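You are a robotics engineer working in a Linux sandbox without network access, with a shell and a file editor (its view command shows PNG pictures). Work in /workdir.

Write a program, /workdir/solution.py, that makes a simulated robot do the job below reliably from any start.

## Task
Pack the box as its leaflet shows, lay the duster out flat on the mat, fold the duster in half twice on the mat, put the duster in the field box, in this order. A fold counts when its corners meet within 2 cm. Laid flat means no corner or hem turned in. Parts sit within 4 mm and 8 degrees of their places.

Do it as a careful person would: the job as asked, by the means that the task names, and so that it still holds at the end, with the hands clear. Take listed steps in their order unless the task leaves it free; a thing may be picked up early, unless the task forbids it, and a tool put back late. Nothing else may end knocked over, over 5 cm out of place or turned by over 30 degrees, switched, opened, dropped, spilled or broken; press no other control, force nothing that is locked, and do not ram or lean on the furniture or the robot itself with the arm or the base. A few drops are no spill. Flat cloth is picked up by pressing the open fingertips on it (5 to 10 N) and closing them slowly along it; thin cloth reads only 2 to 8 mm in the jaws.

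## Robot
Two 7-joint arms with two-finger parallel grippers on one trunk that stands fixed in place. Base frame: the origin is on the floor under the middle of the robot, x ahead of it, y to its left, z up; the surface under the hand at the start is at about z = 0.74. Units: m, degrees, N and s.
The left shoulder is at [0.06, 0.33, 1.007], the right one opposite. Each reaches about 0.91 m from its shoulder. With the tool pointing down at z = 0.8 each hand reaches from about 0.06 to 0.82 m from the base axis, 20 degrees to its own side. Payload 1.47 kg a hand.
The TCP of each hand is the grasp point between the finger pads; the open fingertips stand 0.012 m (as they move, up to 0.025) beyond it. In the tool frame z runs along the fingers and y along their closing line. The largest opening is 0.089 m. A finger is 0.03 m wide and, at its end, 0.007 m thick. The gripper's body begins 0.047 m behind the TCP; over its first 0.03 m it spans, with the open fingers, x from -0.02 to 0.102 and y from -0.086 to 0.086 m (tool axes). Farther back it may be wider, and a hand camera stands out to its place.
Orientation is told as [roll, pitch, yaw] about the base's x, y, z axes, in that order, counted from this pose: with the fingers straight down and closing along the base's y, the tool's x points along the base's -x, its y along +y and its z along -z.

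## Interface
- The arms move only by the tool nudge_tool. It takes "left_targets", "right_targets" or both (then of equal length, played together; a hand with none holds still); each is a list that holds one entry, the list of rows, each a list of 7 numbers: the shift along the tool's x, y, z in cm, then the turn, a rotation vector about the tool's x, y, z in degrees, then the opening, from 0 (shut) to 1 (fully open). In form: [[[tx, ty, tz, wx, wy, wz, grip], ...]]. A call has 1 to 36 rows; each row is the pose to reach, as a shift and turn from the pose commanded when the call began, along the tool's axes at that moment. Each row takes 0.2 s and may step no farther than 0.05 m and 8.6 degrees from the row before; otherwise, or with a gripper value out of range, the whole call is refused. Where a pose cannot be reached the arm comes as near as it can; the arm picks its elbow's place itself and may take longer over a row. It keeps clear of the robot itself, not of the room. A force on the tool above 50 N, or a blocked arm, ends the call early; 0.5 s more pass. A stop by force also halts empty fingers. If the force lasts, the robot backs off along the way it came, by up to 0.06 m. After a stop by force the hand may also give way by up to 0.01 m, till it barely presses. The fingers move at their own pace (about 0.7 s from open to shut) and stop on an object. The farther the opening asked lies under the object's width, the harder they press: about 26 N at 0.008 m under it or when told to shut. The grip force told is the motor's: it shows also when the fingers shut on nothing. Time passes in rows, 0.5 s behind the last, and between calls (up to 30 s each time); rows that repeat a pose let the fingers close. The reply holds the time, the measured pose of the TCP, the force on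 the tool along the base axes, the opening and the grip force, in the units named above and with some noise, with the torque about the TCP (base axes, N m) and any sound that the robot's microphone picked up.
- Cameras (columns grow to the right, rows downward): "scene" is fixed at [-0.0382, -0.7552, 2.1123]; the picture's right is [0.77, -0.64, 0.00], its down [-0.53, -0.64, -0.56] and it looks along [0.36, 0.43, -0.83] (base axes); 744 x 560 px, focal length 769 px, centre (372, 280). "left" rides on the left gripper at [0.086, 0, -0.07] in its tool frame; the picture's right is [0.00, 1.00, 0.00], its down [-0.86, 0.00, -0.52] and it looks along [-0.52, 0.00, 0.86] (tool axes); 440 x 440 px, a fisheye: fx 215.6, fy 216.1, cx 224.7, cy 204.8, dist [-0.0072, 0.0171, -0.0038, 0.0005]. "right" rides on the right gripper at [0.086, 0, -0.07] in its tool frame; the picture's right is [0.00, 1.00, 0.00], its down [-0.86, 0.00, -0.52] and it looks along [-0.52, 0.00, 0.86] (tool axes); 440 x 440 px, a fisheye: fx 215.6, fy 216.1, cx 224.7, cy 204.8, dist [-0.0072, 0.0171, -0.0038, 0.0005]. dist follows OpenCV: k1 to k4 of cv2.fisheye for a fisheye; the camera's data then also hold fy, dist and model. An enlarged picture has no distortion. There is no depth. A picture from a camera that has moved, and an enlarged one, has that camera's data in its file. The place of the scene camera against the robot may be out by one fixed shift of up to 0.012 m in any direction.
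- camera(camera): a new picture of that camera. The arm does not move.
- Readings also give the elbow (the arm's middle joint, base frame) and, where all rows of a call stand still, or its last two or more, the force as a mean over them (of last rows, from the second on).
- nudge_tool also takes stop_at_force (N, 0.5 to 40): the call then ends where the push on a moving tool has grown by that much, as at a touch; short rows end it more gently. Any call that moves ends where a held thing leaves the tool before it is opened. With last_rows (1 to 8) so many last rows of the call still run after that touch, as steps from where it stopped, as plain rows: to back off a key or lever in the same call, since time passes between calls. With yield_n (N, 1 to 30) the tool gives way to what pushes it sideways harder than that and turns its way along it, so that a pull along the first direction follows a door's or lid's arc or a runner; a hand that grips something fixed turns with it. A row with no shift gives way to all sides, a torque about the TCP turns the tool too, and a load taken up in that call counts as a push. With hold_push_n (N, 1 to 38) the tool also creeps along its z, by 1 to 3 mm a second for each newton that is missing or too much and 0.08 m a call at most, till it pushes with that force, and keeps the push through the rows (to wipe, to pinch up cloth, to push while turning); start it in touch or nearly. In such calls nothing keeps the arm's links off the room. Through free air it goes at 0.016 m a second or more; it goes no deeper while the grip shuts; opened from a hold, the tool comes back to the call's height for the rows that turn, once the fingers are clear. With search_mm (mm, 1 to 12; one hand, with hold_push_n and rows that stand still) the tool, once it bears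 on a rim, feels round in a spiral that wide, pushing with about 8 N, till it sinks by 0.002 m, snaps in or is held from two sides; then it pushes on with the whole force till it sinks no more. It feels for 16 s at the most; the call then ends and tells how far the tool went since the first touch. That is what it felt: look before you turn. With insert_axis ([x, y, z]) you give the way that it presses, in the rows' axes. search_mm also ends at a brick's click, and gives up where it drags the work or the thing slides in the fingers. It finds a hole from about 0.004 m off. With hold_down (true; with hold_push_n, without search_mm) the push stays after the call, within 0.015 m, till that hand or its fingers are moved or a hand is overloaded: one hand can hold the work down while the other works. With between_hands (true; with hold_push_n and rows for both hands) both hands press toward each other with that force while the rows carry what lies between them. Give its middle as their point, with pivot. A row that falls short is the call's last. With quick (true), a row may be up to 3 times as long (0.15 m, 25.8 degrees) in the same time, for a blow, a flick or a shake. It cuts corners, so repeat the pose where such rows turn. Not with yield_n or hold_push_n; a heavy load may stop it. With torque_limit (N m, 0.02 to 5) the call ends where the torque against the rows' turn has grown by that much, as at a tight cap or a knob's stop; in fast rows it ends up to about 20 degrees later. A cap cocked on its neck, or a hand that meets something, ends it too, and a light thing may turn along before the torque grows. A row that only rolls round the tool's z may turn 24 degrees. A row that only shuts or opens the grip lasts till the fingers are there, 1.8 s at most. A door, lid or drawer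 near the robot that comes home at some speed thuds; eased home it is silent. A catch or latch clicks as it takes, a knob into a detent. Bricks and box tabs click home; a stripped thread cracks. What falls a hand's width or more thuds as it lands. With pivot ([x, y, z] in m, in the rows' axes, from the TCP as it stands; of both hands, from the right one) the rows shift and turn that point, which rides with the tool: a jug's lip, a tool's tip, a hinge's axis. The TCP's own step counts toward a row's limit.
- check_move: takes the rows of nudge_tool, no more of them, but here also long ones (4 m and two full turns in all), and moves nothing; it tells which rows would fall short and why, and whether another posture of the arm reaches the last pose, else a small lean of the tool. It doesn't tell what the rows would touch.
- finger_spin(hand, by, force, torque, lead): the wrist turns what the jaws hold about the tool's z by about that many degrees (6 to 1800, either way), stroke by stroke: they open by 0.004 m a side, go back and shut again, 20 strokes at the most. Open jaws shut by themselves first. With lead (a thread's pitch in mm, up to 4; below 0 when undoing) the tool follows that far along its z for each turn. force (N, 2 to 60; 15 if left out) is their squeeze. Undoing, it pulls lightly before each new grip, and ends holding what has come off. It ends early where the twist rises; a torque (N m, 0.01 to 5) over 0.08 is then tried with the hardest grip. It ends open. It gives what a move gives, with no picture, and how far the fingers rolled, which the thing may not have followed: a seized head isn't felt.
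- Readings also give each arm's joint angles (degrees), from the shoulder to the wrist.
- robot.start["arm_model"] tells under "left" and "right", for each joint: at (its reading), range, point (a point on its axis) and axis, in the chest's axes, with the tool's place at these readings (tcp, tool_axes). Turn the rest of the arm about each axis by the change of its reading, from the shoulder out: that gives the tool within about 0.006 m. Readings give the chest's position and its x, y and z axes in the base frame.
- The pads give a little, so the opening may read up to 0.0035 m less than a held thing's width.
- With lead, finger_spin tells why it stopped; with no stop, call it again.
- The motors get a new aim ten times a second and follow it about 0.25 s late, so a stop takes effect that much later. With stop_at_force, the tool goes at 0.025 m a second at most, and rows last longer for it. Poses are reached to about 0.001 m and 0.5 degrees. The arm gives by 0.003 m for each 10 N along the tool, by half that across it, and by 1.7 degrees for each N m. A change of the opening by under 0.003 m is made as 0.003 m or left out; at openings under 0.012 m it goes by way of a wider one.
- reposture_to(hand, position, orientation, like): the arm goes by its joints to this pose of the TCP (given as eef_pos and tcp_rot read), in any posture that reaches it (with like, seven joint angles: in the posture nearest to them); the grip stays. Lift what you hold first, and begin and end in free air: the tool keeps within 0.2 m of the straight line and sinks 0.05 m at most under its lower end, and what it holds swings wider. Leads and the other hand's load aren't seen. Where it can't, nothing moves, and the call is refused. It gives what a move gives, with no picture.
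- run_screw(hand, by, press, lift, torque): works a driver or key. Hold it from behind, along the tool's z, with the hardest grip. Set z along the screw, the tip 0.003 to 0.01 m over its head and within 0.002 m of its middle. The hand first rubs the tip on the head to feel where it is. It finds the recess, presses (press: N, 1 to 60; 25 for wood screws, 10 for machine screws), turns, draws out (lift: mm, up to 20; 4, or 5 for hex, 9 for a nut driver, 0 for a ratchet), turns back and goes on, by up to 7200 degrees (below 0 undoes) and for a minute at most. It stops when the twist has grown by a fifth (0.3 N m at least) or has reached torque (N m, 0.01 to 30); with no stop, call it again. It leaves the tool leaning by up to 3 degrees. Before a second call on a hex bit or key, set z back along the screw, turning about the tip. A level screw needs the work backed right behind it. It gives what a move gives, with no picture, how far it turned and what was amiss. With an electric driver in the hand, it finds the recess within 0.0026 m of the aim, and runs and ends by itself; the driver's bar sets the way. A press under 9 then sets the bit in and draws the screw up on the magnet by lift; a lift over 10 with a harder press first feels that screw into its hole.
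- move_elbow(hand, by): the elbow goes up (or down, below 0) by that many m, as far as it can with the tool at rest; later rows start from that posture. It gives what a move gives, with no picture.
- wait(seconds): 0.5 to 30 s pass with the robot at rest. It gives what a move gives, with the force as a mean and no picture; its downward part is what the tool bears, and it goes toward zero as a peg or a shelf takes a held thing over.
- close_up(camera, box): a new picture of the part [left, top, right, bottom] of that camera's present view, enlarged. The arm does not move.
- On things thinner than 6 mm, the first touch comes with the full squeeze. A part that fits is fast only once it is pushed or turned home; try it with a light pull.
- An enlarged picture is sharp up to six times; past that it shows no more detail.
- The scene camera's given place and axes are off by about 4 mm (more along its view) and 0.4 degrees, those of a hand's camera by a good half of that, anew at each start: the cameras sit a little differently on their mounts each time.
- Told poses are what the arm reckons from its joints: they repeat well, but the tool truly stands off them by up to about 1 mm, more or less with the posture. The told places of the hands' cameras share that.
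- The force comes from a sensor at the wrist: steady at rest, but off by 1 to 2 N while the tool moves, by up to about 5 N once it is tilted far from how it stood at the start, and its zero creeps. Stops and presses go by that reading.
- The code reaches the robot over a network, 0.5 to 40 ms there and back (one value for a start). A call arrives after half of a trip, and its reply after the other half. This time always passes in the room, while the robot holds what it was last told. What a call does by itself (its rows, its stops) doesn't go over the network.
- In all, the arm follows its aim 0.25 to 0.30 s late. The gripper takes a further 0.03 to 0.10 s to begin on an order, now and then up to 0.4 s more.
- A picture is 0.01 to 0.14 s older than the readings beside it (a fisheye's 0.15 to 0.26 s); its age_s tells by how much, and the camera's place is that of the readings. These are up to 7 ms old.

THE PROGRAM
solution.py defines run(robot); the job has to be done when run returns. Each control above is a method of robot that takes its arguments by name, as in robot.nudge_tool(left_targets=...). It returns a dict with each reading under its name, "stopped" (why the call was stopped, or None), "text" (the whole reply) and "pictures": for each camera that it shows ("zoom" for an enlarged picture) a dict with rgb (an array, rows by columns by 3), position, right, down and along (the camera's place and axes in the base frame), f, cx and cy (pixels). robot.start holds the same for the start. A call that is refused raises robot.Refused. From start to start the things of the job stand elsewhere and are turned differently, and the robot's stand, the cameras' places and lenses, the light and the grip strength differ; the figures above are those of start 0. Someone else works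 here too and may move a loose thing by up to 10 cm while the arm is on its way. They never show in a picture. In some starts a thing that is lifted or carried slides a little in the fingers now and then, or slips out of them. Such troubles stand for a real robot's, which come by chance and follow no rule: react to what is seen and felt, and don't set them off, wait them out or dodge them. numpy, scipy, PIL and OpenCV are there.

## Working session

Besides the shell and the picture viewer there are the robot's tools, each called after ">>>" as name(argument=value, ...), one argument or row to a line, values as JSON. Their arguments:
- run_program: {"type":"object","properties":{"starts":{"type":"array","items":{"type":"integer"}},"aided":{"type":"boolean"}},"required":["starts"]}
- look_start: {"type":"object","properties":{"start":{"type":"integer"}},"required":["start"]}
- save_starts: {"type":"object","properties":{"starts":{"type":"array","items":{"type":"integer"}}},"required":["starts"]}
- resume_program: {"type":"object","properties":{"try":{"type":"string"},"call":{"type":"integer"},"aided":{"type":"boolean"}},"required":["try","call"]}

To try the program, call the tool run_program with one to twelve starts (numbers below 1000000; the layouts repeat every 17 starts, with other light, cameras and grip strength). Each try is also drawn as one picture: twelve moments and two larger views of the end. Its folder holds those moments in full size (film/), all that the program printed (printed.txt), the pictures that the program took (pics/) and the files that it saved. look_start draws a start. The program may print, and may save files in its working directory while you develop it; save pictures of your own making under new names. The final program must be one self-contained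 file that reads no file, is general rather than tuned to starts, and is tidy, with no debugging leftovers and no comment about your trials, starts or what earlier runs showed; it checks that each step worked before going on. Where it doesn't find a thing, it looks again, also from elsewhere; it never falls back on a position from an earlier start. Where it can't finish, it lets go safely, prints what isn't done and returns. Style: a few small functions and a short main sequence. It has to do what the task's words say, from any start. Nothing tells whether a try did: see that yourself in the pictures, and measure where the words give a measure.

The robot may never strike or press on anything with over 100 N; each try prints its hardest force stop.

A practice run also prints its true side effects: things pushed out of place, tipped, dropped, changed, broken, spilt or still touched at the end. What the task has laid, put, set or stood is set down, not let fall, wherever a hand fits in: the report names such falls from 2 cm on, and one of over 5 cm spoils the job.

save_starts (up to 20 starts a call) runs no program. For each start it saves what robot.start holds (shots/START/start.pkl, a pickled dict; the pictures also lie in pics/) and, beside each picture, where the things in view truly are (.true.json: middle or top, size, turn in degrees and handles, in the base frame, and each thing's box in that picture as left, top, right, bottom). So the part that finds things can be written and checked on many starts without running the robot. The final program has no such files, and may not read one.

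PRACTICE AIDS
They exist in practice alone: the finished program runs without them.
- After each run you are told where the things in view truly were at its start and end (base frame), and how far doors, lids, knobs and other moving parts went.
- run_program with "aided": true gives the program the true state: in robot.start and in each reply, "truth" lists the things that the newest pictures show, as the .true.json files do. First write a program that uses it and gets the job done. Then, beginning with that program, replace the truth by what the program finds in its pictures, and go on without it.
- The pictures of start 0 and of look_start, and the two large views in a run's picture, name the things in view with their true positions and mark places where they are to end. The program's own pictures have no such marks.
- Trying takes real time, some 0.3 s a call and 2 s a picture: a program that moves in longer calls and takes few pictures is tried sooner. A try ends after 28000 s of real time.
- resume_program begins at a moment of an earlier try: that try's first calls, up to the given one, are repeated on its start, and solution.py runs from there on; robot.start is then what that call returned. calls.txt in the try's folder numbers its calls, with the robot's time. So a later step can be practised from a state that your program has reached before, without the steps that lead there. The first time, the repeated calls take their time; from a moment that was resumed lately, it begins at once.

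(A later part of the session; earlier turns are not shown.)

```bash
cd /workdir && cat dev/cloth.py
```

```text
# ---------------------------------------------------------------- handling the duster

PLEAT = 0.0017                      # the least that the jaws read with a pleat between them


class OutOfReach(Trouble):
    """The duster lies where the hands cannot work on it."""


class Nip:
    """A pinch that shuts on a point, along a heading. If it pushes, the finger ahead stands still and the other does the way."""

    def __init__(self, point, heading, yaw, opening=0.5, push=False, leans=(0, 0)):
        self.point, self.heading, self.opening, self.push, self.leans = point, heading, opening, push, leans
        self.yaw = yaw + wrap(heading + 90 - yaw, 180)

    def at(self, shut):
        lean = np.interp(shut, np.linspace(0, 1, len(self.leans)), self.leans)
        opening = self.opening * (1 - shut)
        back = self.push * opening * FULL_OPEN / 2 + (LOW - TABLE) * np.radians(lean)
        return pose([*(self.point - back * unit(self.heading)), LOW + 0.003 - retreat(opening)], self.yaw, lean * unit(self.heading), opening)


def tip_nip(tip, heading, yaw, depth=0.037, opening=0.5, leans=(0, 0)):
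    """Pushes a tip of the cloth up against the finger that stands `depth` behind it."""
    return Nip(tip + depth * unit(heading), heading, yaw, opening, True, leans)


def aim(point, yaw, lean):
    """The pose that puts the shut fingertips at a point."""
    return pose(point - orient(yaw, lean)[:, 2] * (LOW - TABLE), yaw, lean)


def shifted(q, heading, by, up=0.0):
    return q + [*(by * unit(heading)), up, 0, 0, 0, 0]


def apart(a, b):
    """Whether the two hands have room at these poses."""
    way = unit(bearing(b - a))
    return (hull(b) @ way).min() - (hull(a) @ way).max() > 0.005 or dist(a[:3], b[:3]) > 0.22


class Strip:
    """The folded duster as seen from two opposite sides, in whose mean the camera's errors cancel."""

    def __init__(self, views, size):
        a, b = (view.fit(size, free=True) for view in views)
        self.along = wrap(a.angle + wrap(b.angle - a.angle, 180) / 2, 180)
        self.rect = Rect(*(a.centre + b.centre) / 2, self.along, *(a.size + b.size) / 2)
        self.rims = [(view.rim - rect.centre) @ self.rect.axes.T for view, rect in zip(views, (a, b))]
        self.stray = min(abs(rect.outside(view.rim)).max() for view, rect in zip(views, (a, b)))

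    def middle(self, side, beyond):
        """The point this far beyond the middle of the right (0) or the left (1) long side."""
        rim, sign, half = np.vstack(self.rims), 2 * side - 1, self.rect.size / 2
        ends = [rim[(end * rim[:, 0] > 0.8 * half[0]) & (abs(rim[:, 1]) < half[1] - 0.02)] for end in (-1, 1)]
        u = np.mean([np.polyval(np.polyfit(end[:, 1], end[:, 0], 1), sign * half[1]) for end in ends])
        v = np.median(rim[(abs(rim[:, 0] - u) < 0.03) & (sign * rim[:, 1] > 0), 1])
        return self.rect.centre + [u, v + sign * beyond] @ self.rect.axes


class Duster:
    def __init__(self, arms, mat):
        self.arms, self.mat = arms, np.asarray(mat)
        self.y = max(0.03, mat[1] - 0.025)
        self.plan = Plan(self.mat + [0.03, 0], (0.33, 0.36), TABLE + 0.004)
        self.allowed = self.plan.points[..., 1] > mat[1] - 0.312

    # ---- looking

    def parked(self, hand):
        return pose([0.55, self.mat[1] + 0.32, 1.02] if hand == 'left' else [0.42, self.mat[1] - 0.38, 1.02], 180, grip=1)

    def viewpoint(self, hand, centre, height, yaw=None):
        yaw = 180 + 90 * SIDE[hand] if yaw is None else yaw
        return reaching(hand, [*(centre - 0.04 * unit(yaw)), height], yaw, 1)

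    def look(self, hand, centre, half):
        pic = self.arms.zoom(hand, square(centre, half))
        if max(half) < 0.26 and half[0] == half[1]: keep('measure', pic, self.arms)  # debug
        return Outline(pic, self.plan, self.allowed)

    def survey(self, centre=None, half=(0.29, 0.31), height=1.12, yaw=None):
        centre = self.mat + [0.02, 0] if centre is None else centre
        self.arms.aim_camera({'left': self.viewpoint('left', centre, height, yaw), 'right': self.parked('right')})
        return self.look('left', centre, half)

    def measure(self, centre, size):
        """The duster's rectangle, as the mean of two opposite views in which the camera's errors cancel, and how far its outline strays."""
        half = [np.hypot(*size) / 2 + 0.02] * 2
        turns = (90, 270) if self.arms.now('left')[3] < 180 else (270, 90)
        views = [self.survey(centre, half, 0.9 + size[0] / 2, yaw) for yaw in turns]
        strip = Strip(views, size)
        show('measure', draw(views[1], rect=strip.rect)[100:600, 100:640])  # debug
        note('MEASURE', strip.rect.centre, strip.rect.size, round(strip.along, 1), 'stray', round(strip.stray, 4))  # debug
        return strip

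    def hang_length(self, holder):
        arms = self.arms
        top = arms.pos(holder) + (LOW - TABLE) * arms.axes(holder)[:, 2]
        pic = arms.picture(OTHER[holder])
        across = unit(bearing(top - pic['position']) + 90)
        u, z = np.meshgrid(np.arange(-0.13, 0.13, 0.002), np.arange(top[2], TABLE - 0.06, -0.002))
        points = np.dstack([top[0] + u * across[0], top[1] + u * across[1], z])
        mask = largest(sample(pic, points, yellowness(pic['rgb'])) > 0.13)
        return max(0.22, top[2] - z[mask].min(initial=top[2]))

    # ---- pinching, carrying and letting go

    def in_reach(self, hand, q):
        """Whether the hand can work in this pose, clear of its own shoulder and of what stands round the mat."""
        body = hull(q) - self.mat
        by_the_parts = body[:, 0].min() < 0.04 and body[:, 0].max() > -0.05
        # Close to its shoulder an arm swings its elbow out, the left one toward the wall beside the mat.
        closest = max(0.21, 0.275 - 0.5 * self.mat[1]) if hand == 'left' else 0.21
        return (q[0] > 0.215 and abs(q[1] - self.mat[1]) < 0.29 and body[:, 0].max() < 0.285
                and not (by_the_parts and body[:, 1].min() < -0.325)
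                and dist(q[:2], SHOULDER[hand][:2]) > closest and wrist_span(hand, [*q[:2], 0.86]) < 0.645)

    def carry(self, ways, holders, **options):
        arrived = self.arms.move(ways, **options)
        if any(self.arms.width(h) < 0.0008 for h in holders):
            raise Trouble('the duster slipped')
        if not arrived and 'stop_at_force' not in options:
            raise Trouble('a hand was stopped on its way')

    def lift_off(self, hands):
        self.arms.move({h: [self.arms.now(h) + 0.09 * UP] for h in hands})

    def touch(self, poses, force):
        if not all(self.in_reach(h, q) and apart(q, poses.get(OTHER[h], self.arms.now(OTHER[h]))) for h, q in poses.items()):
            raise OutOfReach('the place is out of reach')
        self.carry({h: [q + 0.09 * UP] for h, q in poses.items()}, (), quick=True)
        for hand in poses:
            self.arms.lift_elbow(hand)
        self.carry({h: [q + 0.02 * UP, q] for h, q in poses.items()}, ())
        self.arms.send({h: [q] * 4 for h, q in poses.items()}, hold_push_n=force)

    def rub(self, nips, stages, force):
        """Works the fingers along the cloth under a light press."""
        sunk = {h: self.arms.pos(h)[2] - nip.at(round(stages[0]))[2] for h, nip in nips.items()}
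        self.arms.send({h: [nip.at(t) + [*(0.0006 * (i % 2) * (not nip.push) * unit(nip.yaw)), sunk[h], 0, 0, 0, 0] for i, t in enumerate(stages)]
                        for h, nip in nips.items()}, hold_push_n=force)

    def pinch(self, nips, force=6):
        """Pinches the cloth; tells which hands came up empty."""
        self.touch({h: nip.at(0) for h, nip in nips.items()}, force)
        self.rub(nips, np.r_[np.linspace(0.1, 1, 10), 1], force)
        note('widths', {h: self.arms.width(h) for h in nips})  # debug
        return [h for h in nips if self.arms.width(h) < PLEAT]

    def unpinch(self, nips):
        """Lets go by the reverse of the pinch, which draws the pleat flat again."""
        self.arms.send({h: [nip.at(1)] * 4 for h, nip in nips.items()}, hold_push_n=5)
        self.rub(nips, np.linspace(0.85, 0, 8), 5)
        self.lift_off(nips)

    def take(self, hands, find):
        """Pinches the tips that find(hand) names as (point, inward heading, yaw), trying deeper after a miss."""
        for depth, opening, force in ((0.037, 0.5, 6), (0.042, 0.55, 10), (0.055, 0.5, 8)):
            hands = self.pinch({h: tip_nip(*find(h), depth, opening) for h in hands}, force)
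            if not hands:
                return
            self.arms.move({h: [self.arms.now(h) + 0.03 * UP] for h in hands})
        raise Trouble('the pinch does not take')

    def release(self, hands, gap=0.17):
        arms = self.arms
        arms.move({h: [arms.but(h, grip=arms.width(h) / FULL_OPEN + gap)] for h in hands})
        arms.move({h: [arms.now(h) + 0.09 * UP] for h in hands}, step=0.03)

    def plough(self, outward, hover):
        """Lets go of corners: opens outward under a light press, then strokes the pleat out just above the cloth."""
        arms = self.arms
        arms.send({h: [arms.now(h) - 0.004 * UP] * 4 for h in outward}, hold_push_n=3)
        arms.send({h: [arms.now(h) + [*(unit(b) * t * FULL_OPEN / 2), -retreat(t), 0, 0, 0, t] for t in (0.1, 0.17, 0.25, 0.32, 0.4, 0.4)]
                   for h, b in outward.items()}, hold_push_n=3)
        strokes = {h: arms.now(h) + hover * UP for h in outward}
        for h, q in strokes.items():
            ends = (q + [*(d * unit(outward[h])), 0, 0, 0, 0, 0] for d in (0.055, 0.045, 0.035, 0.025, 0.015))
            strokes[h] = [q, next((end for end in ends if self.in_reach(h, end)), q)]
        arms.move(strokes, step=0.007)
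        self.lift_off(outward)

    def let_go(self):
        """Parks the empty hands, and sets down on the mat whatever the others still hold."""
        arms = self.arms
        full = [h for h in HANDS if arms.grip[h] < 0.05 and arms.width(h) > 0.0008]
        for h in HANDS * 2:
            arms.lift_elbow(h)
            if h not in full and dist(arms.pos(h), self.parked(h)[:3]) > 0.02:
                q = arms.but(h, grip=max(0.25, arms.grip[h]))
                q = shifted(q, bearing(q - arms.now(OTHER[h])), 0.04 * (not apart(q, arms.now(OTHER[h]))), 0.015)
                arms.move({h: [q, np.r_[max(q[0], 0.3), q[1], max(q[2], 0.95), q[3:]], self.parked(h)]})
        if full:
            middle = np.mean([arms.pos(h) for h in full], 0)
            above = {h: arms.now(h) + max(0, 0.95 - middle[2]) * UP for h in full}
            arms.move({h: [q, q + [0.46 - middle[0], self.y - middle[1], min(0, 1.1 - middle[2]), 0, 0, 0, 0]] for h, q in above.items()})
            arms.move({h: [arms.but(h, [*arms.pos(h)[:2], LOW + 0.02], lean=(0, 0))] for h in full})
            self.release(full)

    def pair(self, legs, width, yaws):
        """Ways for both hands, `width` apart, through legs of (middle, height, bearing of their line)."""
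        return {h: [reaching(h, [*(middle + SIDE[h] * width / 2 * unit(line)), LOW + height], yaws[h]) for middle, height, line in legs]
                for h in HANDS}

    def hoist(self, middle, height, line, yaws):
        """Lifts the cloth as it lies between the hands, and carries it to hang at this place; returns their distance."""
        left, right = (self.arms.now(h) for h in HANDS)
        width, was = dist(left[:2], right[:2]) + 0.003, line + wrap(bearing(left - right) - line)
        first = np.clip((left + right)[:2] / 2, [0.33, self.y - 0.1], [0.58, self.y + 0.1])
        ways = {h: [] for h in HANDS}
        for t in np.linspace(0, 1, 2 + int(abs(line - was) / 12)):
            turned = {h: q[3] + (yaws[h] - q[3]) * t for h, q in zip(HANDS, (left, right))}
            for h, way in self.pair([(first + (middle - first) * t, height, was + (line - was) * t)], width, turned).items():
                ways[h] += way
        self.carry(ways, HANDS, step=0.035)
        return width

    def stretch(self, middle, height, span, yaws):
        """Hangs the cloth from both hands and pulls it taut from about this span; returns the true span."""
        place = [(middle, height, 90)]
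        self.carry(self.pair(place, span - 0.03, yaws), HANDS, step=0.04)
        self.carry(self.pair(place, span + 0.07, yaws), HANDS, step=0.003, stop_at_force=2.0)
        note('stretched', round(span, 3), round(dist(self.arms.pos('left'), self.arms.pos('right')), 3))  # debug
        return dist(self.arms.pos('left')[:2], self.arms.pos('right')[:2]) - 0.006

    def lay(self, start, end, hang, width, yaws, line=90):
        """Lowers the hanging cloth while drawing it out on the mat."""
        way = unit(bearing(end - start))
        self.carry(self.pair([(start, hang + 0.005, line), (start + 0.06 * way, hang - 0.025, line),
                              (end - 0.035 * way, 0.02, line), (end, 0.005, line)], width, yaws), HANDS, step=0.025)

    def runway(self, hang):
        """The near and the far end of the hands' way when they lay out cloth that hangs this long."""
        return np.array([np.interp(hang, (0.29, 0.38), (0.31, 0.245)), self.y]), np.array([0.65, self.y])

    # ---- laying out flat

    def grab(self, outline, middle):
        """Takes the duster with one hand, by a tip or in its middle."""
        spots = [(p + 0.025 * unit(heading), angle * 0.001 - dist(p, outline.centre) + 5 * max(0, p[0] - 0.64))
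                 for p, heading, angle in outline.tips(widest=170)] + [(outline.centre, -1 if middle else 1)]
        choices = [(cost + 0.2 * wrist_span(h, [*p, 0.87]), h, Nip(p, 0, 180 + 20 * SIDE[h], 0.6)) for p, cost in spots for h in HANDS]
        choices = [c for c in choices if self.in_reach(c[1], c[2].at(0))]
        if not choices:
            raise Trouble('the duster lies out of reach')
        _, hand, nip = min(choices, key=lambda c: c[0])
        show('heap', draw(outline, [nip.point]))  # debug
        self.arms.move({OTHER[hand]: [self.parked(OTHER[hand])]}, quick=True)
        if self.pinch({hand: nip}, 8):
            raise Trouble('the pinch does not take')
        return hand

    def trail(self, holder):
        """Hangs the duster from one hand, draws its lowest tip out on the mat and takes that with the other hand."""
        arms, picker, s = self.arms, OTHER[holder], SIDE[holder]
        top = np.array([0.46, self.mat[1] - 0.06 * s, 1.29])
        watch = pose([0.45, self.mat[1] - 0.36 * s, 1.04], 180 - 90 * s, (0, 28 * s), 1)
        self.carry({holder: [reaching(holder, (arms.pos(holder) + top) / 2, arms.now(holder)[3]), reaching(holder, top, 180)],
                    picker: [watch]}, [holder])
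        length = self.hang_length(holder)
        note('hang', length)  # debug
        a = [0.46, top[1], min(top[2], LOW + length + 0.03)]
        b = [0.46, self.mat[1] + (0.25 if s > 0 else -0.23), max(LOW + length - 0.15, 0.8)]
        view = self.viewpoint(picker, np.array([0.46, self.mat[1] - 0.14 * s]), 1.04)
        self.carry({holder: [reaching(holder, a, 180), reaching(holder, b, 180 + 90 * s * (length < 0.3))], picker: [watch, view]}, [holder], step=0.035)
< truncated lines 271-298 >
..., 0.475, 0.45, 0.43, 0):
            length = self.trail(holder)
            if length > enough:
                break
            self.carry({holder: [arms.but(holder, [*arms.pos(holder)[:2], LOW + 0.03], lean=(0, 0))]}, HANDS)
            self.release([holder])
            holder = OTHER[holder]
        yaws, (near, far) = dict.fromkeys(HANDS, 180), self.runway(0.29)
        self.lay(far, near, 0.24, self.stretch(far, 0.27, length - 0.06, yaws), yaws)
        self.release(['right'], 0.45)
        self.take(['right'], lambda _: self.third_corner())
        span = dist(arms.pos('left')[:2], arms.pos('right')[:2])
        hang, yaws = 0.29 if span > 0.3 else 0.38, {'left': 225, 'right': 315}
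        width = self.stretch(far, hang + 0.025, span, yaws)
        # Turning the other face down once lets a half that rides on top fall open.
        self.carry(self.pair([(near, 0.07, 90), (near + [0.03, 0], hang + 0.04, 90), (far, hang + 0.025, 90)], width, yaws), HANDS, step=0.04)
        self.lay(far, self.runway(hang)[0], hang, width, yaws)
        self.plough({h: 135 * SIDE[h] for h in HANDS}, 0.002)

    def holds(self, outline, flip):
        """Ways to take the duster by a side, as (flaw, {hand: (tip, heading, yaw)}, the hands' turns, hanging length, way of laying)."""
        for flaw, p, q, length in outline.sides():
            facing = wrap(bearing(q - p) - 90)
            near = abs(facing) > 125
            skew = wrap(facing - 180 * near)
            tips, turns = {}, {}
            for h, tip in zip(HANDS, (p, q) if near else (q, p)):
                heading = skew - SIDE[h] * (45 if near else 135)
                turns[h] = flip * SIDE[h] * (90 if near else -90) - skew
                ends = [[x, self.y + SIDE[h] * length / 2] for x in (0.27, 0.65)]
                yaws = [y for y in heading + 90 + 180 * np.arange(-2, 4) if self.in_reach(h, tip_nip(tip, heading, y).at(0))]
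                strains = {y: max(wrist_turn(h, tip, y), *(wrist_turn(h, e, y + turns[h]) for e in ends)) for y in yaws}
                if strains and min(strains.values()) < 155:
                    tips[h] = (tip, heading, min(strains, key=strains.get))
            if len(tips) == 2 and abs(skew) < 110:
                yield flaw, tips, turns, 0.29 if length > 0.35 else 0.38, -1 if near != flip else 1

    def redraw(self, tips, turns, hang, way):
        """Hangs the duster by the two corners of a side and draws it out again."""
        self.take(HANDS, tips.get)
        yaws = {h: self.arms.now(h)[3] + turns[h] for h in HANDS}
        start, end = np.array(self.runway(hang)[::way]) + [0.02 * (way < 0), 0]
        self.lay(start, end, hang, self.hoist(start, hang + 0.03, 90, yaws), yaws)
        self.plough({h: SIDE[h] * (90 - 45 * way) for h in HANDS}, 0.002)

    def iron(self, outline, rect):
        """Sets the shut fingers behind untidy corners, two at a time, and sweeps one finger out over each."""
        arms = self.arms
        for inward in ((135, 45) if rect.centre[0] > 0.46 else (45, 135)):
            poses, sweeps, worst = {}, {}, 0
            for h in HANDS:
                u = unit(wrap(rect.angle, 90) - SIDE[h] * inward)
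                corner = min(rect.corners(), key=lambda c: c @ u)
                gap = dist(corner, outline.nearest(corner))
                depth, worst = np.clip(2 * gap + 0.03, 0.075, 0.14), max(worst, gap)
                for yaw in (180 + 20 * SIDE[h], 180 + 110 * SIDE[h], 180 - 70 * SIDE[h]):
                    end = Nip(corner + 0.03 * u, bearing(u), yaw).at(1)
                    if h not in poses and self.in_reach(h, end) and wrist_turn(h, end, end[3]) < 155:
                        poses[h], sweeps[h] = Nip(corner + depth * u, bearing(u), yaw).at(1), u * (0.03 - depth)
            if poses and (worst > 0.006 or outline.area < 0.985 * DUSTER.prod()):
                self.touch(poses, 4)
                arms.send({h: [arms.now(h) + [*(sweeps[h] * t), -retreat(t), 0, 0, 0, t] for t in np.r_[np.linspace(0.15, 1, 13), 1]]
                           for h in poses}, hold_push_n=4)
                self.lift_off(poses)

    def lay_flat(self, last=None):
        """Works on the duster until it shows its whole outline; returns its rectangle."""
        redraws, turned = 0, False
        for attempt in range(14):
            try:
                outline = self.survey()
                share = outline.area / DUSTER.prod()
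                rect = outline.fit(DUSTER, free=share > 0.96)
                gap, stray = outline.corner_gaps(rect).max(), abs(rect.outside(outline.rim)).max()
                report(self, outline, rect, str(last))  # debug
                allowed = (0.011 if last == 'ironed' else 0.008) + 0.005 * (attempt > 5 and share > 1)
                flat = last != 'misplaced' and share > 0.975 and stray < allowed + 0.002 and gap < allowed
                # With the wrong face up, a limp corner would end under the folded duster, where it cannot be smoothed out.
                turn_over = flat and not turned and outline.bias(rect) < -0.002
                hold = min(self.holds(outline, turn_over or redraws % 3 == 2), key=lambda c: c[0], default=None)
                if flat and not (turn_over and hold):
                    return rect
                if self.arms.state['time_s'] > CAP: break  # debug
                was, last, turned = last, 'failed', turned or turn_over
                if share > 0.93 and not flat and was not in ('ironed', 'misplaced'):
                    self.iron(outline, rect)
                    last = 'ironed'
                elif hold and share > 0.6 and was != 'failed':
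                    redraws += 1
                    note('HOLD', round(hold[0], 3), hold[2:])  # debug
                    show('hold', draw(outline, [t[0] for t in hold[1].values()])[40:640, 60:660])  # debug
                    self.redraw(*hold[1:])
                    last = 'redrawn'
                else:
                    self.unfurl(self.grab(outline, attempt % 2))
                    last = 'unfurled'
            except Trouble as trouble:
                note('TROUBLE', trouble)  # debug
                self.let_go()
        raise Trouble('the duster does not lie flat')

    # ---- folding

    def check_fold(self, centre, size):
        strip = self.measure(centre, size)
        meet(self.arms, 'fold', strip.rect)  # debug
        if strip.stray > 0.025 or (abs(strip.rect.size - size) > 0.025).any():
            raise Trouble('the edges of the fold do not meet')
        return strip

    def first_fold(self, rect):
        """Lifts the duster by both ends of its long middle line and lays the hanging halves down together."""
        for force in (6, 10, 14):
            flat = self.measure(rect.centre, DUSTER)
            rect = flat.rect
            line = 55 + wrap(rect.angle - 55, 180)
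            ends = {h: rect.centre + SIDE[h] * (rect.size[0] / 2 - 0.014) * unit(line) for h in HANDS}
            nips = {h: Nip(ends[h], line + 90, line + 180) for h in HANDS}
            if not self.in_reach('left', nips['left'].at(0)):
                nips['left'] = Nip(ends['left'], line + 90, line)
            trace(self.arms, 'flat', line, ends)  # debug
            if not self.pinch(nips, force):
                break
            self.unpinch(nips)
        else:
            raise Trouble('the pinch does not take')
        trace(self.arms, 'pinch1', line, ends)  # debug
        centre, way = np.array([0.457, max(0.02, self.mat[1] - 0.1)]), unit(102)
        yaws, start = {h: nip.yaw - line + 12 for h, nip in nips.items()}, centre - 0.145 * way
        width = self.hoist(start, 0.16, 12, yaws)
        trace(self.arms, 'hang1', 12)  # debug
        self.lay(start, centre + 0.06 * way, 0.135, width, yaws, 12)
        self.release(HANDS)
        return self.check_fold(centre, DUSTER * [1.01, 0.51])

    def pinch_strip(self, strip, hover, force):
        """Pinches the middle of the crease and, pushing the upper layer's edge aside, that of the lower layer at the open side."""
        arms = self.arms
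        nips = {h: Nip(strip.middle(side, beyond) + 0.003 * unit(strip.along), strip.along, strip.along + 180 + 90 * SIDE[h])
                for h, side, beyond in (('left', 1, -0.045), ('right', 0, 0.004))}
        trace(arms, 'strip', strip.along, {h: nip.point for h, nip in nips.items()})  # debug
        left, right = (nips[h].at(0) for h in HANDS)
        beside = shifted(right, strip.along - 90, 0.025)
        self.carry({'left': [left + 0.09 * UP], 'right': [beside + 0.09 * UP]}, (), quick=True)
        self.carry({'left': [left + 0.02 * UP], 'right': [beside + 0.02 * UP, beside]}, ())
        arms.send({'right': [beside] * 5}, hold_push_n=2.5)
        rise = (arms.pos('right')[2] - beside[2] + hover) * UP
        note('TOUCH', arms.pos('right')[2], arms.force('right'))  # debug
        arms.send({'right': [beside + 0.008 * UP]})
        arms.move({'right': [beside + rise, right + rise]}, step=0.005)
        arms.move({'left': [left]})
        arms.send({'left': [left] * 4, 'right': [arms.now('right')] * 4}, hold_push_n=force)
        self.rub(nips, np.r_[np.linspace(0.1, 1, 10), 1], force)
        trace(arms, 'pinch2', strip.along, {h: nip.point for h, nip in nips.items()})  # debug
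        note('widths', {h: self.arms.width(h) for h in nips})  # debug
        return nips

    def second_fold(self, strip):
        """Lifts the strip by its middle and lays the hanging halves down together."""
        for hover, force in ((0.003, 7), (0.004, 10), (0.003, 10)):
            nips = self.pinch_strip(strip, hover, force)
            if all(self.arms.width(h) > PLEAT for h in HANDS):
                break
            self.unpinch(nips)
            strip = self.check_fold(strip.rect.centre, DUSTER * [1.01, 0.51])
        else:
            raise Trouble('the pinch does not take')
        arms, along, across = self.arms, unit(strip.along), unit(strip.along + 90)
        spots = {'left': nips['left'].point, 'right': nips['right'].point - 0.005 * across}

        def way(hand, legs, tip=0):
            return [aim(np.r_[spots[hand] + u * along, TABLE + z], nips[hand].yaw, lean * along + tip * across) for u, z, lean in legs]
        top = (0.19, 0.22, 0)
        self.carry({h: way(h, [(0, 0.09, 0), (0.01, 0.22, 0), top]) for h in HANDS}, HANDS, step=0.028)
        trace(self.arms, 'lifted', strip.along)  # debug
        # The upper layer's edge catches in the right jaws and hangs too high; tipping them draws it out.
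        for tip in (22, 30):
            self.carry({'right': way('right', [top] * 3, tip) + way('right', [top])}, HANDS)
        trace(self.arms, 'hang2', strip.along)  # debug
        note('widths', {h: self.arms.width(h) for h in nips})  # debug
        legs = (0.17, 0.205, 10), (0.095, 0.16, 25), (0.025, 0.1, 30), (-0.055, 0.025, 25), (-0.09, 0.018, 22)
        self.carry({h: way(h, legs) for h in HANDS}, HANDS, step=0.025)
        trace(self.arms, 'down', strip.along)  # debug
        arms.move({h: [arms.but(h, grip=0.25)] for h in HANDS})
        arms.move({h: [shifted(arms.now(h), strip.along, -0.02, 0.03), shifted(arms.now(h), strip.along, 0, 0.11) * [1, 1, 1, 1, 0, 0, 1]] for h in HANDS}, step=0.02)
        return self.check_fold(strip.rect.centre + 0.01 * along, DUSTER * 0.51)

    def smooth(self, packet):
        """Holds the folded duster down by its first crease and strokes the top layer's slack out to the open side."""
        arms, rect = self.arms, packet.rect
        spot = lambda v: [*(rect.at(0.72, 0) + v * rect.axes[1]), LOW + 0.008]
        poses = {'left': pose(spot(rect.size[1] / 2 + 0.003), packet.along + 270), 'right': pose(spot(-0.03), packet.along + 90)}
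        self.touch(poses, 3)
        arms.send({'left': [arms.now('left')] * 4}, hold_push_n=10, hold_down=True)
        q = arms.now('right')
        arms.send({'right': [shifted(q, packet.along - 85, t) for t in np.linspace(0.004, 0.04, 9)]}, hold_push_n=3)
        self.lift_off(HANDS)

    # ---- stowing

    def seen_in(self, bay):
        """The points, 2 mm apart, at which the duster shows in and around the box's bay."""
        self.arms.aim_camera({'right': self.viewpoint('right', bay.centre + [0.02, 0.03], 1.06)})
        pic, plan = self.arms.zoom('right', square(bay.centre, (0.14, 0.17))), Plan(bay.centre, (0.13, 0.16), TABLE + 0.018, 0.002)
        show('box', pic['rgb'])  # debug
        yellow = sample(pic, plan.points, yellowness(pic['rgb']))
        return plan.points[largest(ndimage.binary_opening(yellow > max(0.185, 0.83 * np.percentile(yellow, 90))))][:, :2]

    def stow(self, packet, bay):
        """Lifts the folded duster by its crease, with one finger on the mat behind it, and draws it into the box."""
        arms, rect = self.arms, packet.rect
        arms.move({'left': [self.parked('left')]}, quick=True)
        nip = Nip(rect.at(-1, 0) + 0.03 * rect.axes[0], packet.along, 90, 0.5, True, (6, 8, 12, 20))
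        if self.pinch({'right': nip}, 8):
            raise Trouble('the pinch does not take')
        top, way = rect.centre + 0.05 * rect.axes[0], bay.axes[1]
        self.carry({'right': [pose([*p, LOW + z], nip.yaw) for p, z in ((nip.point + 0.01 * rect.axes[0], 0.06), (top, 0.21), (top, 0.25))]}, ['right'], step=0.028)
        note('widths', arms.width('right'))  # debug
        legs = (0.25, 0.22, 0), (0.12, 0.21, 0), (0.03, 0.175, 0), (-0.03, 0.12, 5), (-0.085, 0.02, 10)
        self.carry({'right': [pose([*(bay.at(-0.05, 0) + y * way), LOW + z], 180 + bay.angle, (lean, 0)) for y, z, lean in legs]}, ['right'], step=0.025)
        self.release(['right'])
        arms.move({'right': [arms.now('right') + 0.08 * UP]})
        seen = self.seen_in(bay)
        share = len(seen) * 0.002 ** 2 / DUSTER.prod()
        note('INBOX', round(share, 3), len(seen) and round(bay.outside(seen).max(), 4))  # debug
        meet(arms, 'stowed')  # debug
        if not 0.21 < share < 0.31 or bay.outside(seen).max() > 0.01:
            raise Trouble('the duster does not lie folded in the box')

    def fetch(self, bay):
        """Takes the duster back to the mat if it lies in the box."""
        seen = self.seen_in(bay)
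        seen = seen[(bay.outside(seen) < -0.035) & (seen[:, 0] < bay.centre[0] + 0.012)]
        if len(seen) > 200:
            arms, nip = self.arms, Nip(seen[np.argmin(np.linalg.norm(seen - seen.mean(0), axis=1))], bay.angle, 90)
            self.carry({'right': [nip.at(0) + 0.2 * UP, nip.at(0) + 0.06 * UP]}, ())
            arms.move({'right': [nip.at(0)]}, stop_at_force=3)
            arms.send({'right': [arms.now('right')] * 4}, hold_push_n=8)
            self.rub({'right': nip}, np.r_[np.linspace(0.1, 1, 10), 1], 8)
            self.carry({'right': [pose([*nip.point, 1], nip.yaw), reaching('right', [0.38, bay.centre[1] + 0.15, 1.2], nip.yaw)]}, ['right'], step=0.03)
        self.let_go()
```

```bash
cd /workdir && sed -n 262,302p dev/cloth.py; cat dev/debug.py
```

```text
        watch = pose([0.45, self.mat[1] - 0.36 * s, 1.04], 180 - 90 * s, (0, 28 * s), 1)
        self.carry({holder: [reaching(holder, (arms.pos(holder) + top) / 2, arms.now(holder)[3]), reaching(holder, top, 180)],
                    picker: [watch]}, [holder])
        length = self.hang_length(holder)
        note('hang', length)  # debug
        a = [0.46, top[1], min(top[2], LOW + length + 0.03)]
        b = [0.46, self.mat[1] + (0.25 if s > 0 else -0.23), max(LOW + length - 0.15, 0.8)]
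        view = self.viewpoint(picker, np.array([0.46, self.mat[1] - 0.14 * s]), 1.04)
        self.carry({holder: [reaching(holder, a, 180), reaching(holder, b, 180 + 90 * s * (length < 0.3))], picker: [watch, view]}, [holder], step=0.035)

        def find(_):
            arms.aim_camera({picker: view})
            o = self.look(picker, [0.46, self.mat[1] + 0.02 * s], (0.17, 0.19))
            end = o.rim[np.argmax(np.linalg.norm(o.rim - b[:2], axis=1) * (s * (o.rim[:, 1] - b[1]) < 0))]
            tip = next((t for t in o.tips() if dist(t[0], end) < 0.02), (end, bearing(b[:2] - end)))
            show('trail', draw(o, [tip[0]]))  # debug
            return tip[0], tip[1], 180
        self.take([picker], find)
        return length

    def third_corner(self):
        """With the cloth laid out double along its diagonal, the free corner of its upper layer."""
        held = self.arms.pos('left')[:2]
        self.arms.aim_camera({'right': self.viewpoint('right', np.array([0.45, self.y - 0.07]), 1.12)})
        o = self.look('right', [0.45, self.y], (0.22, 0.27))
        tips = [t for t in o.tips() if t[0][0] > held[0] + 0.1 and 0.22 < dist(t[0], held) < 0.43][:2]
        show('W', draw(o, [t[0] for t in tips]))  # debug
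        if not tips:
            raise Trouble('no third corner shows')
        tip = max(itertools.product(tips, tips), key=lambda pair: pair[0] is not pair[1] and o.seam(pair[0][0], pair[1][0]))[0]
        note('THIRD', round(dist(tip[0], held), 3), [round(o.seam(a[0], b[0]), 3) for a, b in itertools.permutations(tips, 2)])  # debug
        return tip[0], tip[1], 270

    def unfurl(self, holder):
        """Finds two opposite corners by hanging, then a third, and draws the duster out by the side between them."""
        arms = self.arms
        for enough in (0.475, 0.475, 0.45, 0.43, 0):
            length = self.trail(holder)
            if length > enough:
                break
            self.carry({holder: [arms.but(holder, [*arms.pos(holder)[:2], LOW + 0.03], lean=(0, 0))]}, HANDS)
import time as _time
np.set_printoptions(precision=3, suppress=True, linewidth=250)
_T0 = _time.time()
_LOG = open('log.txt', 'w')
def _things(r):
    t = r.get('truth')
    return [] if t is None else t['things'] if isinstance(t, dict) else t
def _find(r, name):
    return [t for t in _things(r) if t['name'] == name]
_n = [0]
def note(*w):
    if w[0] == 'sent':
        r = w[1]
        extra = [l[:150] for l in r['text'].split('\n') if not l.startswith(('time_s', 'left_', 'right_', 'chest', 'left joints allow', 'right joints allow', 'stops so far'))]
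        s = f"  [{_time.time()-_T0:.0f}s sim {r['time_s']}] {w[2]} rows " + ' | '.join(f"{h[0]} {r[h+'_eef_pos']} {r[h+'_tcp_rot']} F {r[h+'_force']} w {r[h+'_gripper_width']} e {np.round(r[h+'_elbow'],2).tolist()} q7 {r[h+'_joint angles'][6]:.0f}" for h in HANDS) + (f'\n  NOTE {extra}' if extra else '')
    elif w[0] == 'picture':
        d = _find(w[1], 'duster')
        s = "  picture" + (f" TRUTH {d[0]['own_corners']} open {d[0]['lies_open']} top {d[0]['top_z']}" if d else '')
    else:
        s = ' '.join(str(v) for v in w)
    _LOG.write(s + '\n'); _LOG.flush()
def show(name, im):
    _n[0] += 1
    cv2.imwrite(f'dbg{_n[0]:02d}_{name}.png', im[..., ::-1] if im.ndim == 3 else im)
def resumed(robot):
    if 'left' not in (robot.start.get('pictures') or {}):
        pics = {c: robot.camera(camera=c)['pictures'][c] for c in (*HANDS, 'scene')}
        robot.start['pictures'] = pics
def jaws(arms, h, name, r=0.045):
    A = arms.axes(h); p = arms.pos(h)
    pts = [p + A @ [0, b * r, 0.015 + c * r] for b in (-1, 1) for c in (-1, 1)]
    cam = lens(arms, h); uv = project(cam, np.array([p + A @ [0, 0, 0.015]]))[0]; k = int(r / 0.12 * 216)
    reply = arms.robot.close_up(camera=h, box=[int(np.clip(v, 0, 440)) for v in (uv[0] - k, uv[1] - k, uv[0] + k, uv[1] + k)])
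    note('picture', reply)
    show(name + h[0], reply['pictures']['zoom']['rgb'])
def spot(arms, h, p, name, r=0.05):
    pic = arms.zoom(h, [[p[0] + a * r, p[1] + b * r, TABLE] for a in (-1, 1) for b in (-1, 1)])
    show(name + h[0], pic['rgb'])
def draw(o, marks=(), rect=None):
    im = o.image.copy()
    px = lambda p: tuple(int(v) for v in ((np.asarray(p[:2]) - o.plan.origin) / o.plan.res)[::-1])
    for p in marks:
        cv2.circle(im, px(p), 7, (255, 0, 0), 2)
    if rect is not None:
        for p in rect.corners():
            cv2.circle(im, px(p), 2, (0, 0, 255), -1)
    return im[::-1, ::-1]
def variant(robot, n, salt=0):
    return int(abs(np.asarray(robot.start['pictures']['scene']['position']).sum()) * 1e4 // (1 + 6 * salt)) % n
def layout(robot):
    T = {0: [0.694, 0.086], 1: [0.592, 0.066], 2: [0.619, 0.193], 3: [0.666, 0.005], 4: [0.688, 0.021], 5: [0.691, 0.079], 6: [0.652, 0.01], 7: [0.58, 0.056], 8: [0.673, 0.103], 9: [0.575, 0.004], 10: [0.607, 0.083], 11: [0.612, 0.044], 13: [0.625, 0.031], 14: [0.607, 0.072], 15: [0.614, 0.017], 16: [0.622, 0.074]}
    c = _find(robot.start, 'duster')[0]['centre'][:2]
    return min(T, key=lambda k: dist(T[k], c))
def truth_of(arms):
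    return _find(arms.robot.close_up(camera='left', box=[0, 0, 440, 440]), 'duster') or _find(arms.robot.close_up(camera='right', box=[0, 0, 440, 440]), 'duster')
def report(d, o, rect, name):
    C = sorted(rect.corners(), key=lambda c: (c[0] < rect.centre[0], c[1] < rect.centre[1]))
    show(name, draw(o, rect=rect)[40:640, 60:660])
    T = truth_of(d.arms)
    note('REPORT', name, round(d.arms.state['time_s']), 's share', round(o.area / DUSTER.prod(), 3), 'off', round(1000 * abs(rect.outside(o.rim)).max()), 'bias', round(1000 * o.bias(rect)), 'gaps', [round(1000 * dist(c, o.nearest(c))) for c in C],
         *(('true', [round(1000 * min(dist(c, t[:2]) for t in T[0]['own_corners'])) - 6 for c in C], T[0]['lies_open'], T[0]['top_z']) if T else ()))
def meet(arms, name, rect=None):
    T = truth_of(arms)
    if T:
        C = np.array(T[0]['own_corners']); D = np.linalg.norm(C[:, None] - C, axis=2) * 1000
        note('STAGE', name, round(arms.state['time_s']), 's', *(() if rect is None else (rect.size.round(3),)), 'd', sorted(int(v) for v in D[np.triu_indices(4, 1)] if v < 200), 'top', T[0]['top_z'], 'open', T[0]['lies_open'])
        note('corners', name, C.tolist())
        if max(D.ravel()) < 150: trace(arms, name, 90 if rect is None else rect.angle)
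def side(arms, name, hands=HANDS, box=(125, 110, 325, 310)):
    ims = []
    for h in hands:
        reply = arms.robot.close_up(camera=h, box=list(box))
        ims.append(reply['pictures']['zoom']['rgb'])
    T = _find(reply, 'duster')
    note('SIDE', name, {h: arms.width(h) for h in HANDS}, T and T[0]['own_corners'])
    show(name, np.hstack(ims))
import pickle as _pickle
_KEPT = []
_LAST = [[]]
_note0 = note
def note(*w):
    if w[0] == 'picture':
        _LAST[0] = _things(w[1])
    _note0(*w)
def keep(name, pic, arms):
    _KEPT.append(dict(name=name, pic={k: v for k, v in pic.items() if not (isinstance(v, np.ndarray) and v.ndim == 2)}, pos=arms.pos('right'), axes=arms.axes('right'), width=arms.width('right'), things=_LAST[0], time=arms.state['time_s']))
    _pickle.dump(_KEPT, open('data.pkl', 'wb'))
def truth_near(kind, place):
    T = [t for t in _LAST[0] if t['name'] == kind.name]
    if not T:
        return None
    c = put(place, [0, 0, kind.size[2] / 2])
    t = min(T, key=lambda t: dist(t['centre'], c))
    return 'true-est', np.round((t['centre'] - c) * 1000, 1).tolist(), 'yaw', 0 if kind.round else round(wrap(t['yaw'] - bearing(place[:, 0]), 180 if kind is PACK else 360), 1), 'tilt', t['tilt']
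def trace(arms, name, along, points=None):
    T = truth_of(arms)
    if T:
        points = points or {h: arms.pos(h)[:2] for h in HANDS}
        C = np.array(T[0]['own_corners']); A = np.array([unit(along), unit(along + 90)]); o = (points['left'] + points['right']) / 2
        note('TRACE', name, round(along, 1), (np.c_[(C[:, :2] - o) @ A.T, C[:, 2] - TABLE] * 1000).round().astype(int).tolist(), 'hands', [((points[h] - o) @ A.T * 1000).round(1).tolist() for h in HANDS])
def study(d, packet):
    corner = packet.rect.at(1, -1)
    for yaw in (90, 140):
        d.arms.aim_camera({'right': pose([*(corner - 0.0 * unit(yaw + 180)), 0.85], yaw, grip=1), 'left': d.parked('left')})
        keep('corner', d.arms.zoom('right', square(corner, (0.045, 0.045))), d.arms)
        show('corner', _KEPT[-1]['pic']['rgb'])
```

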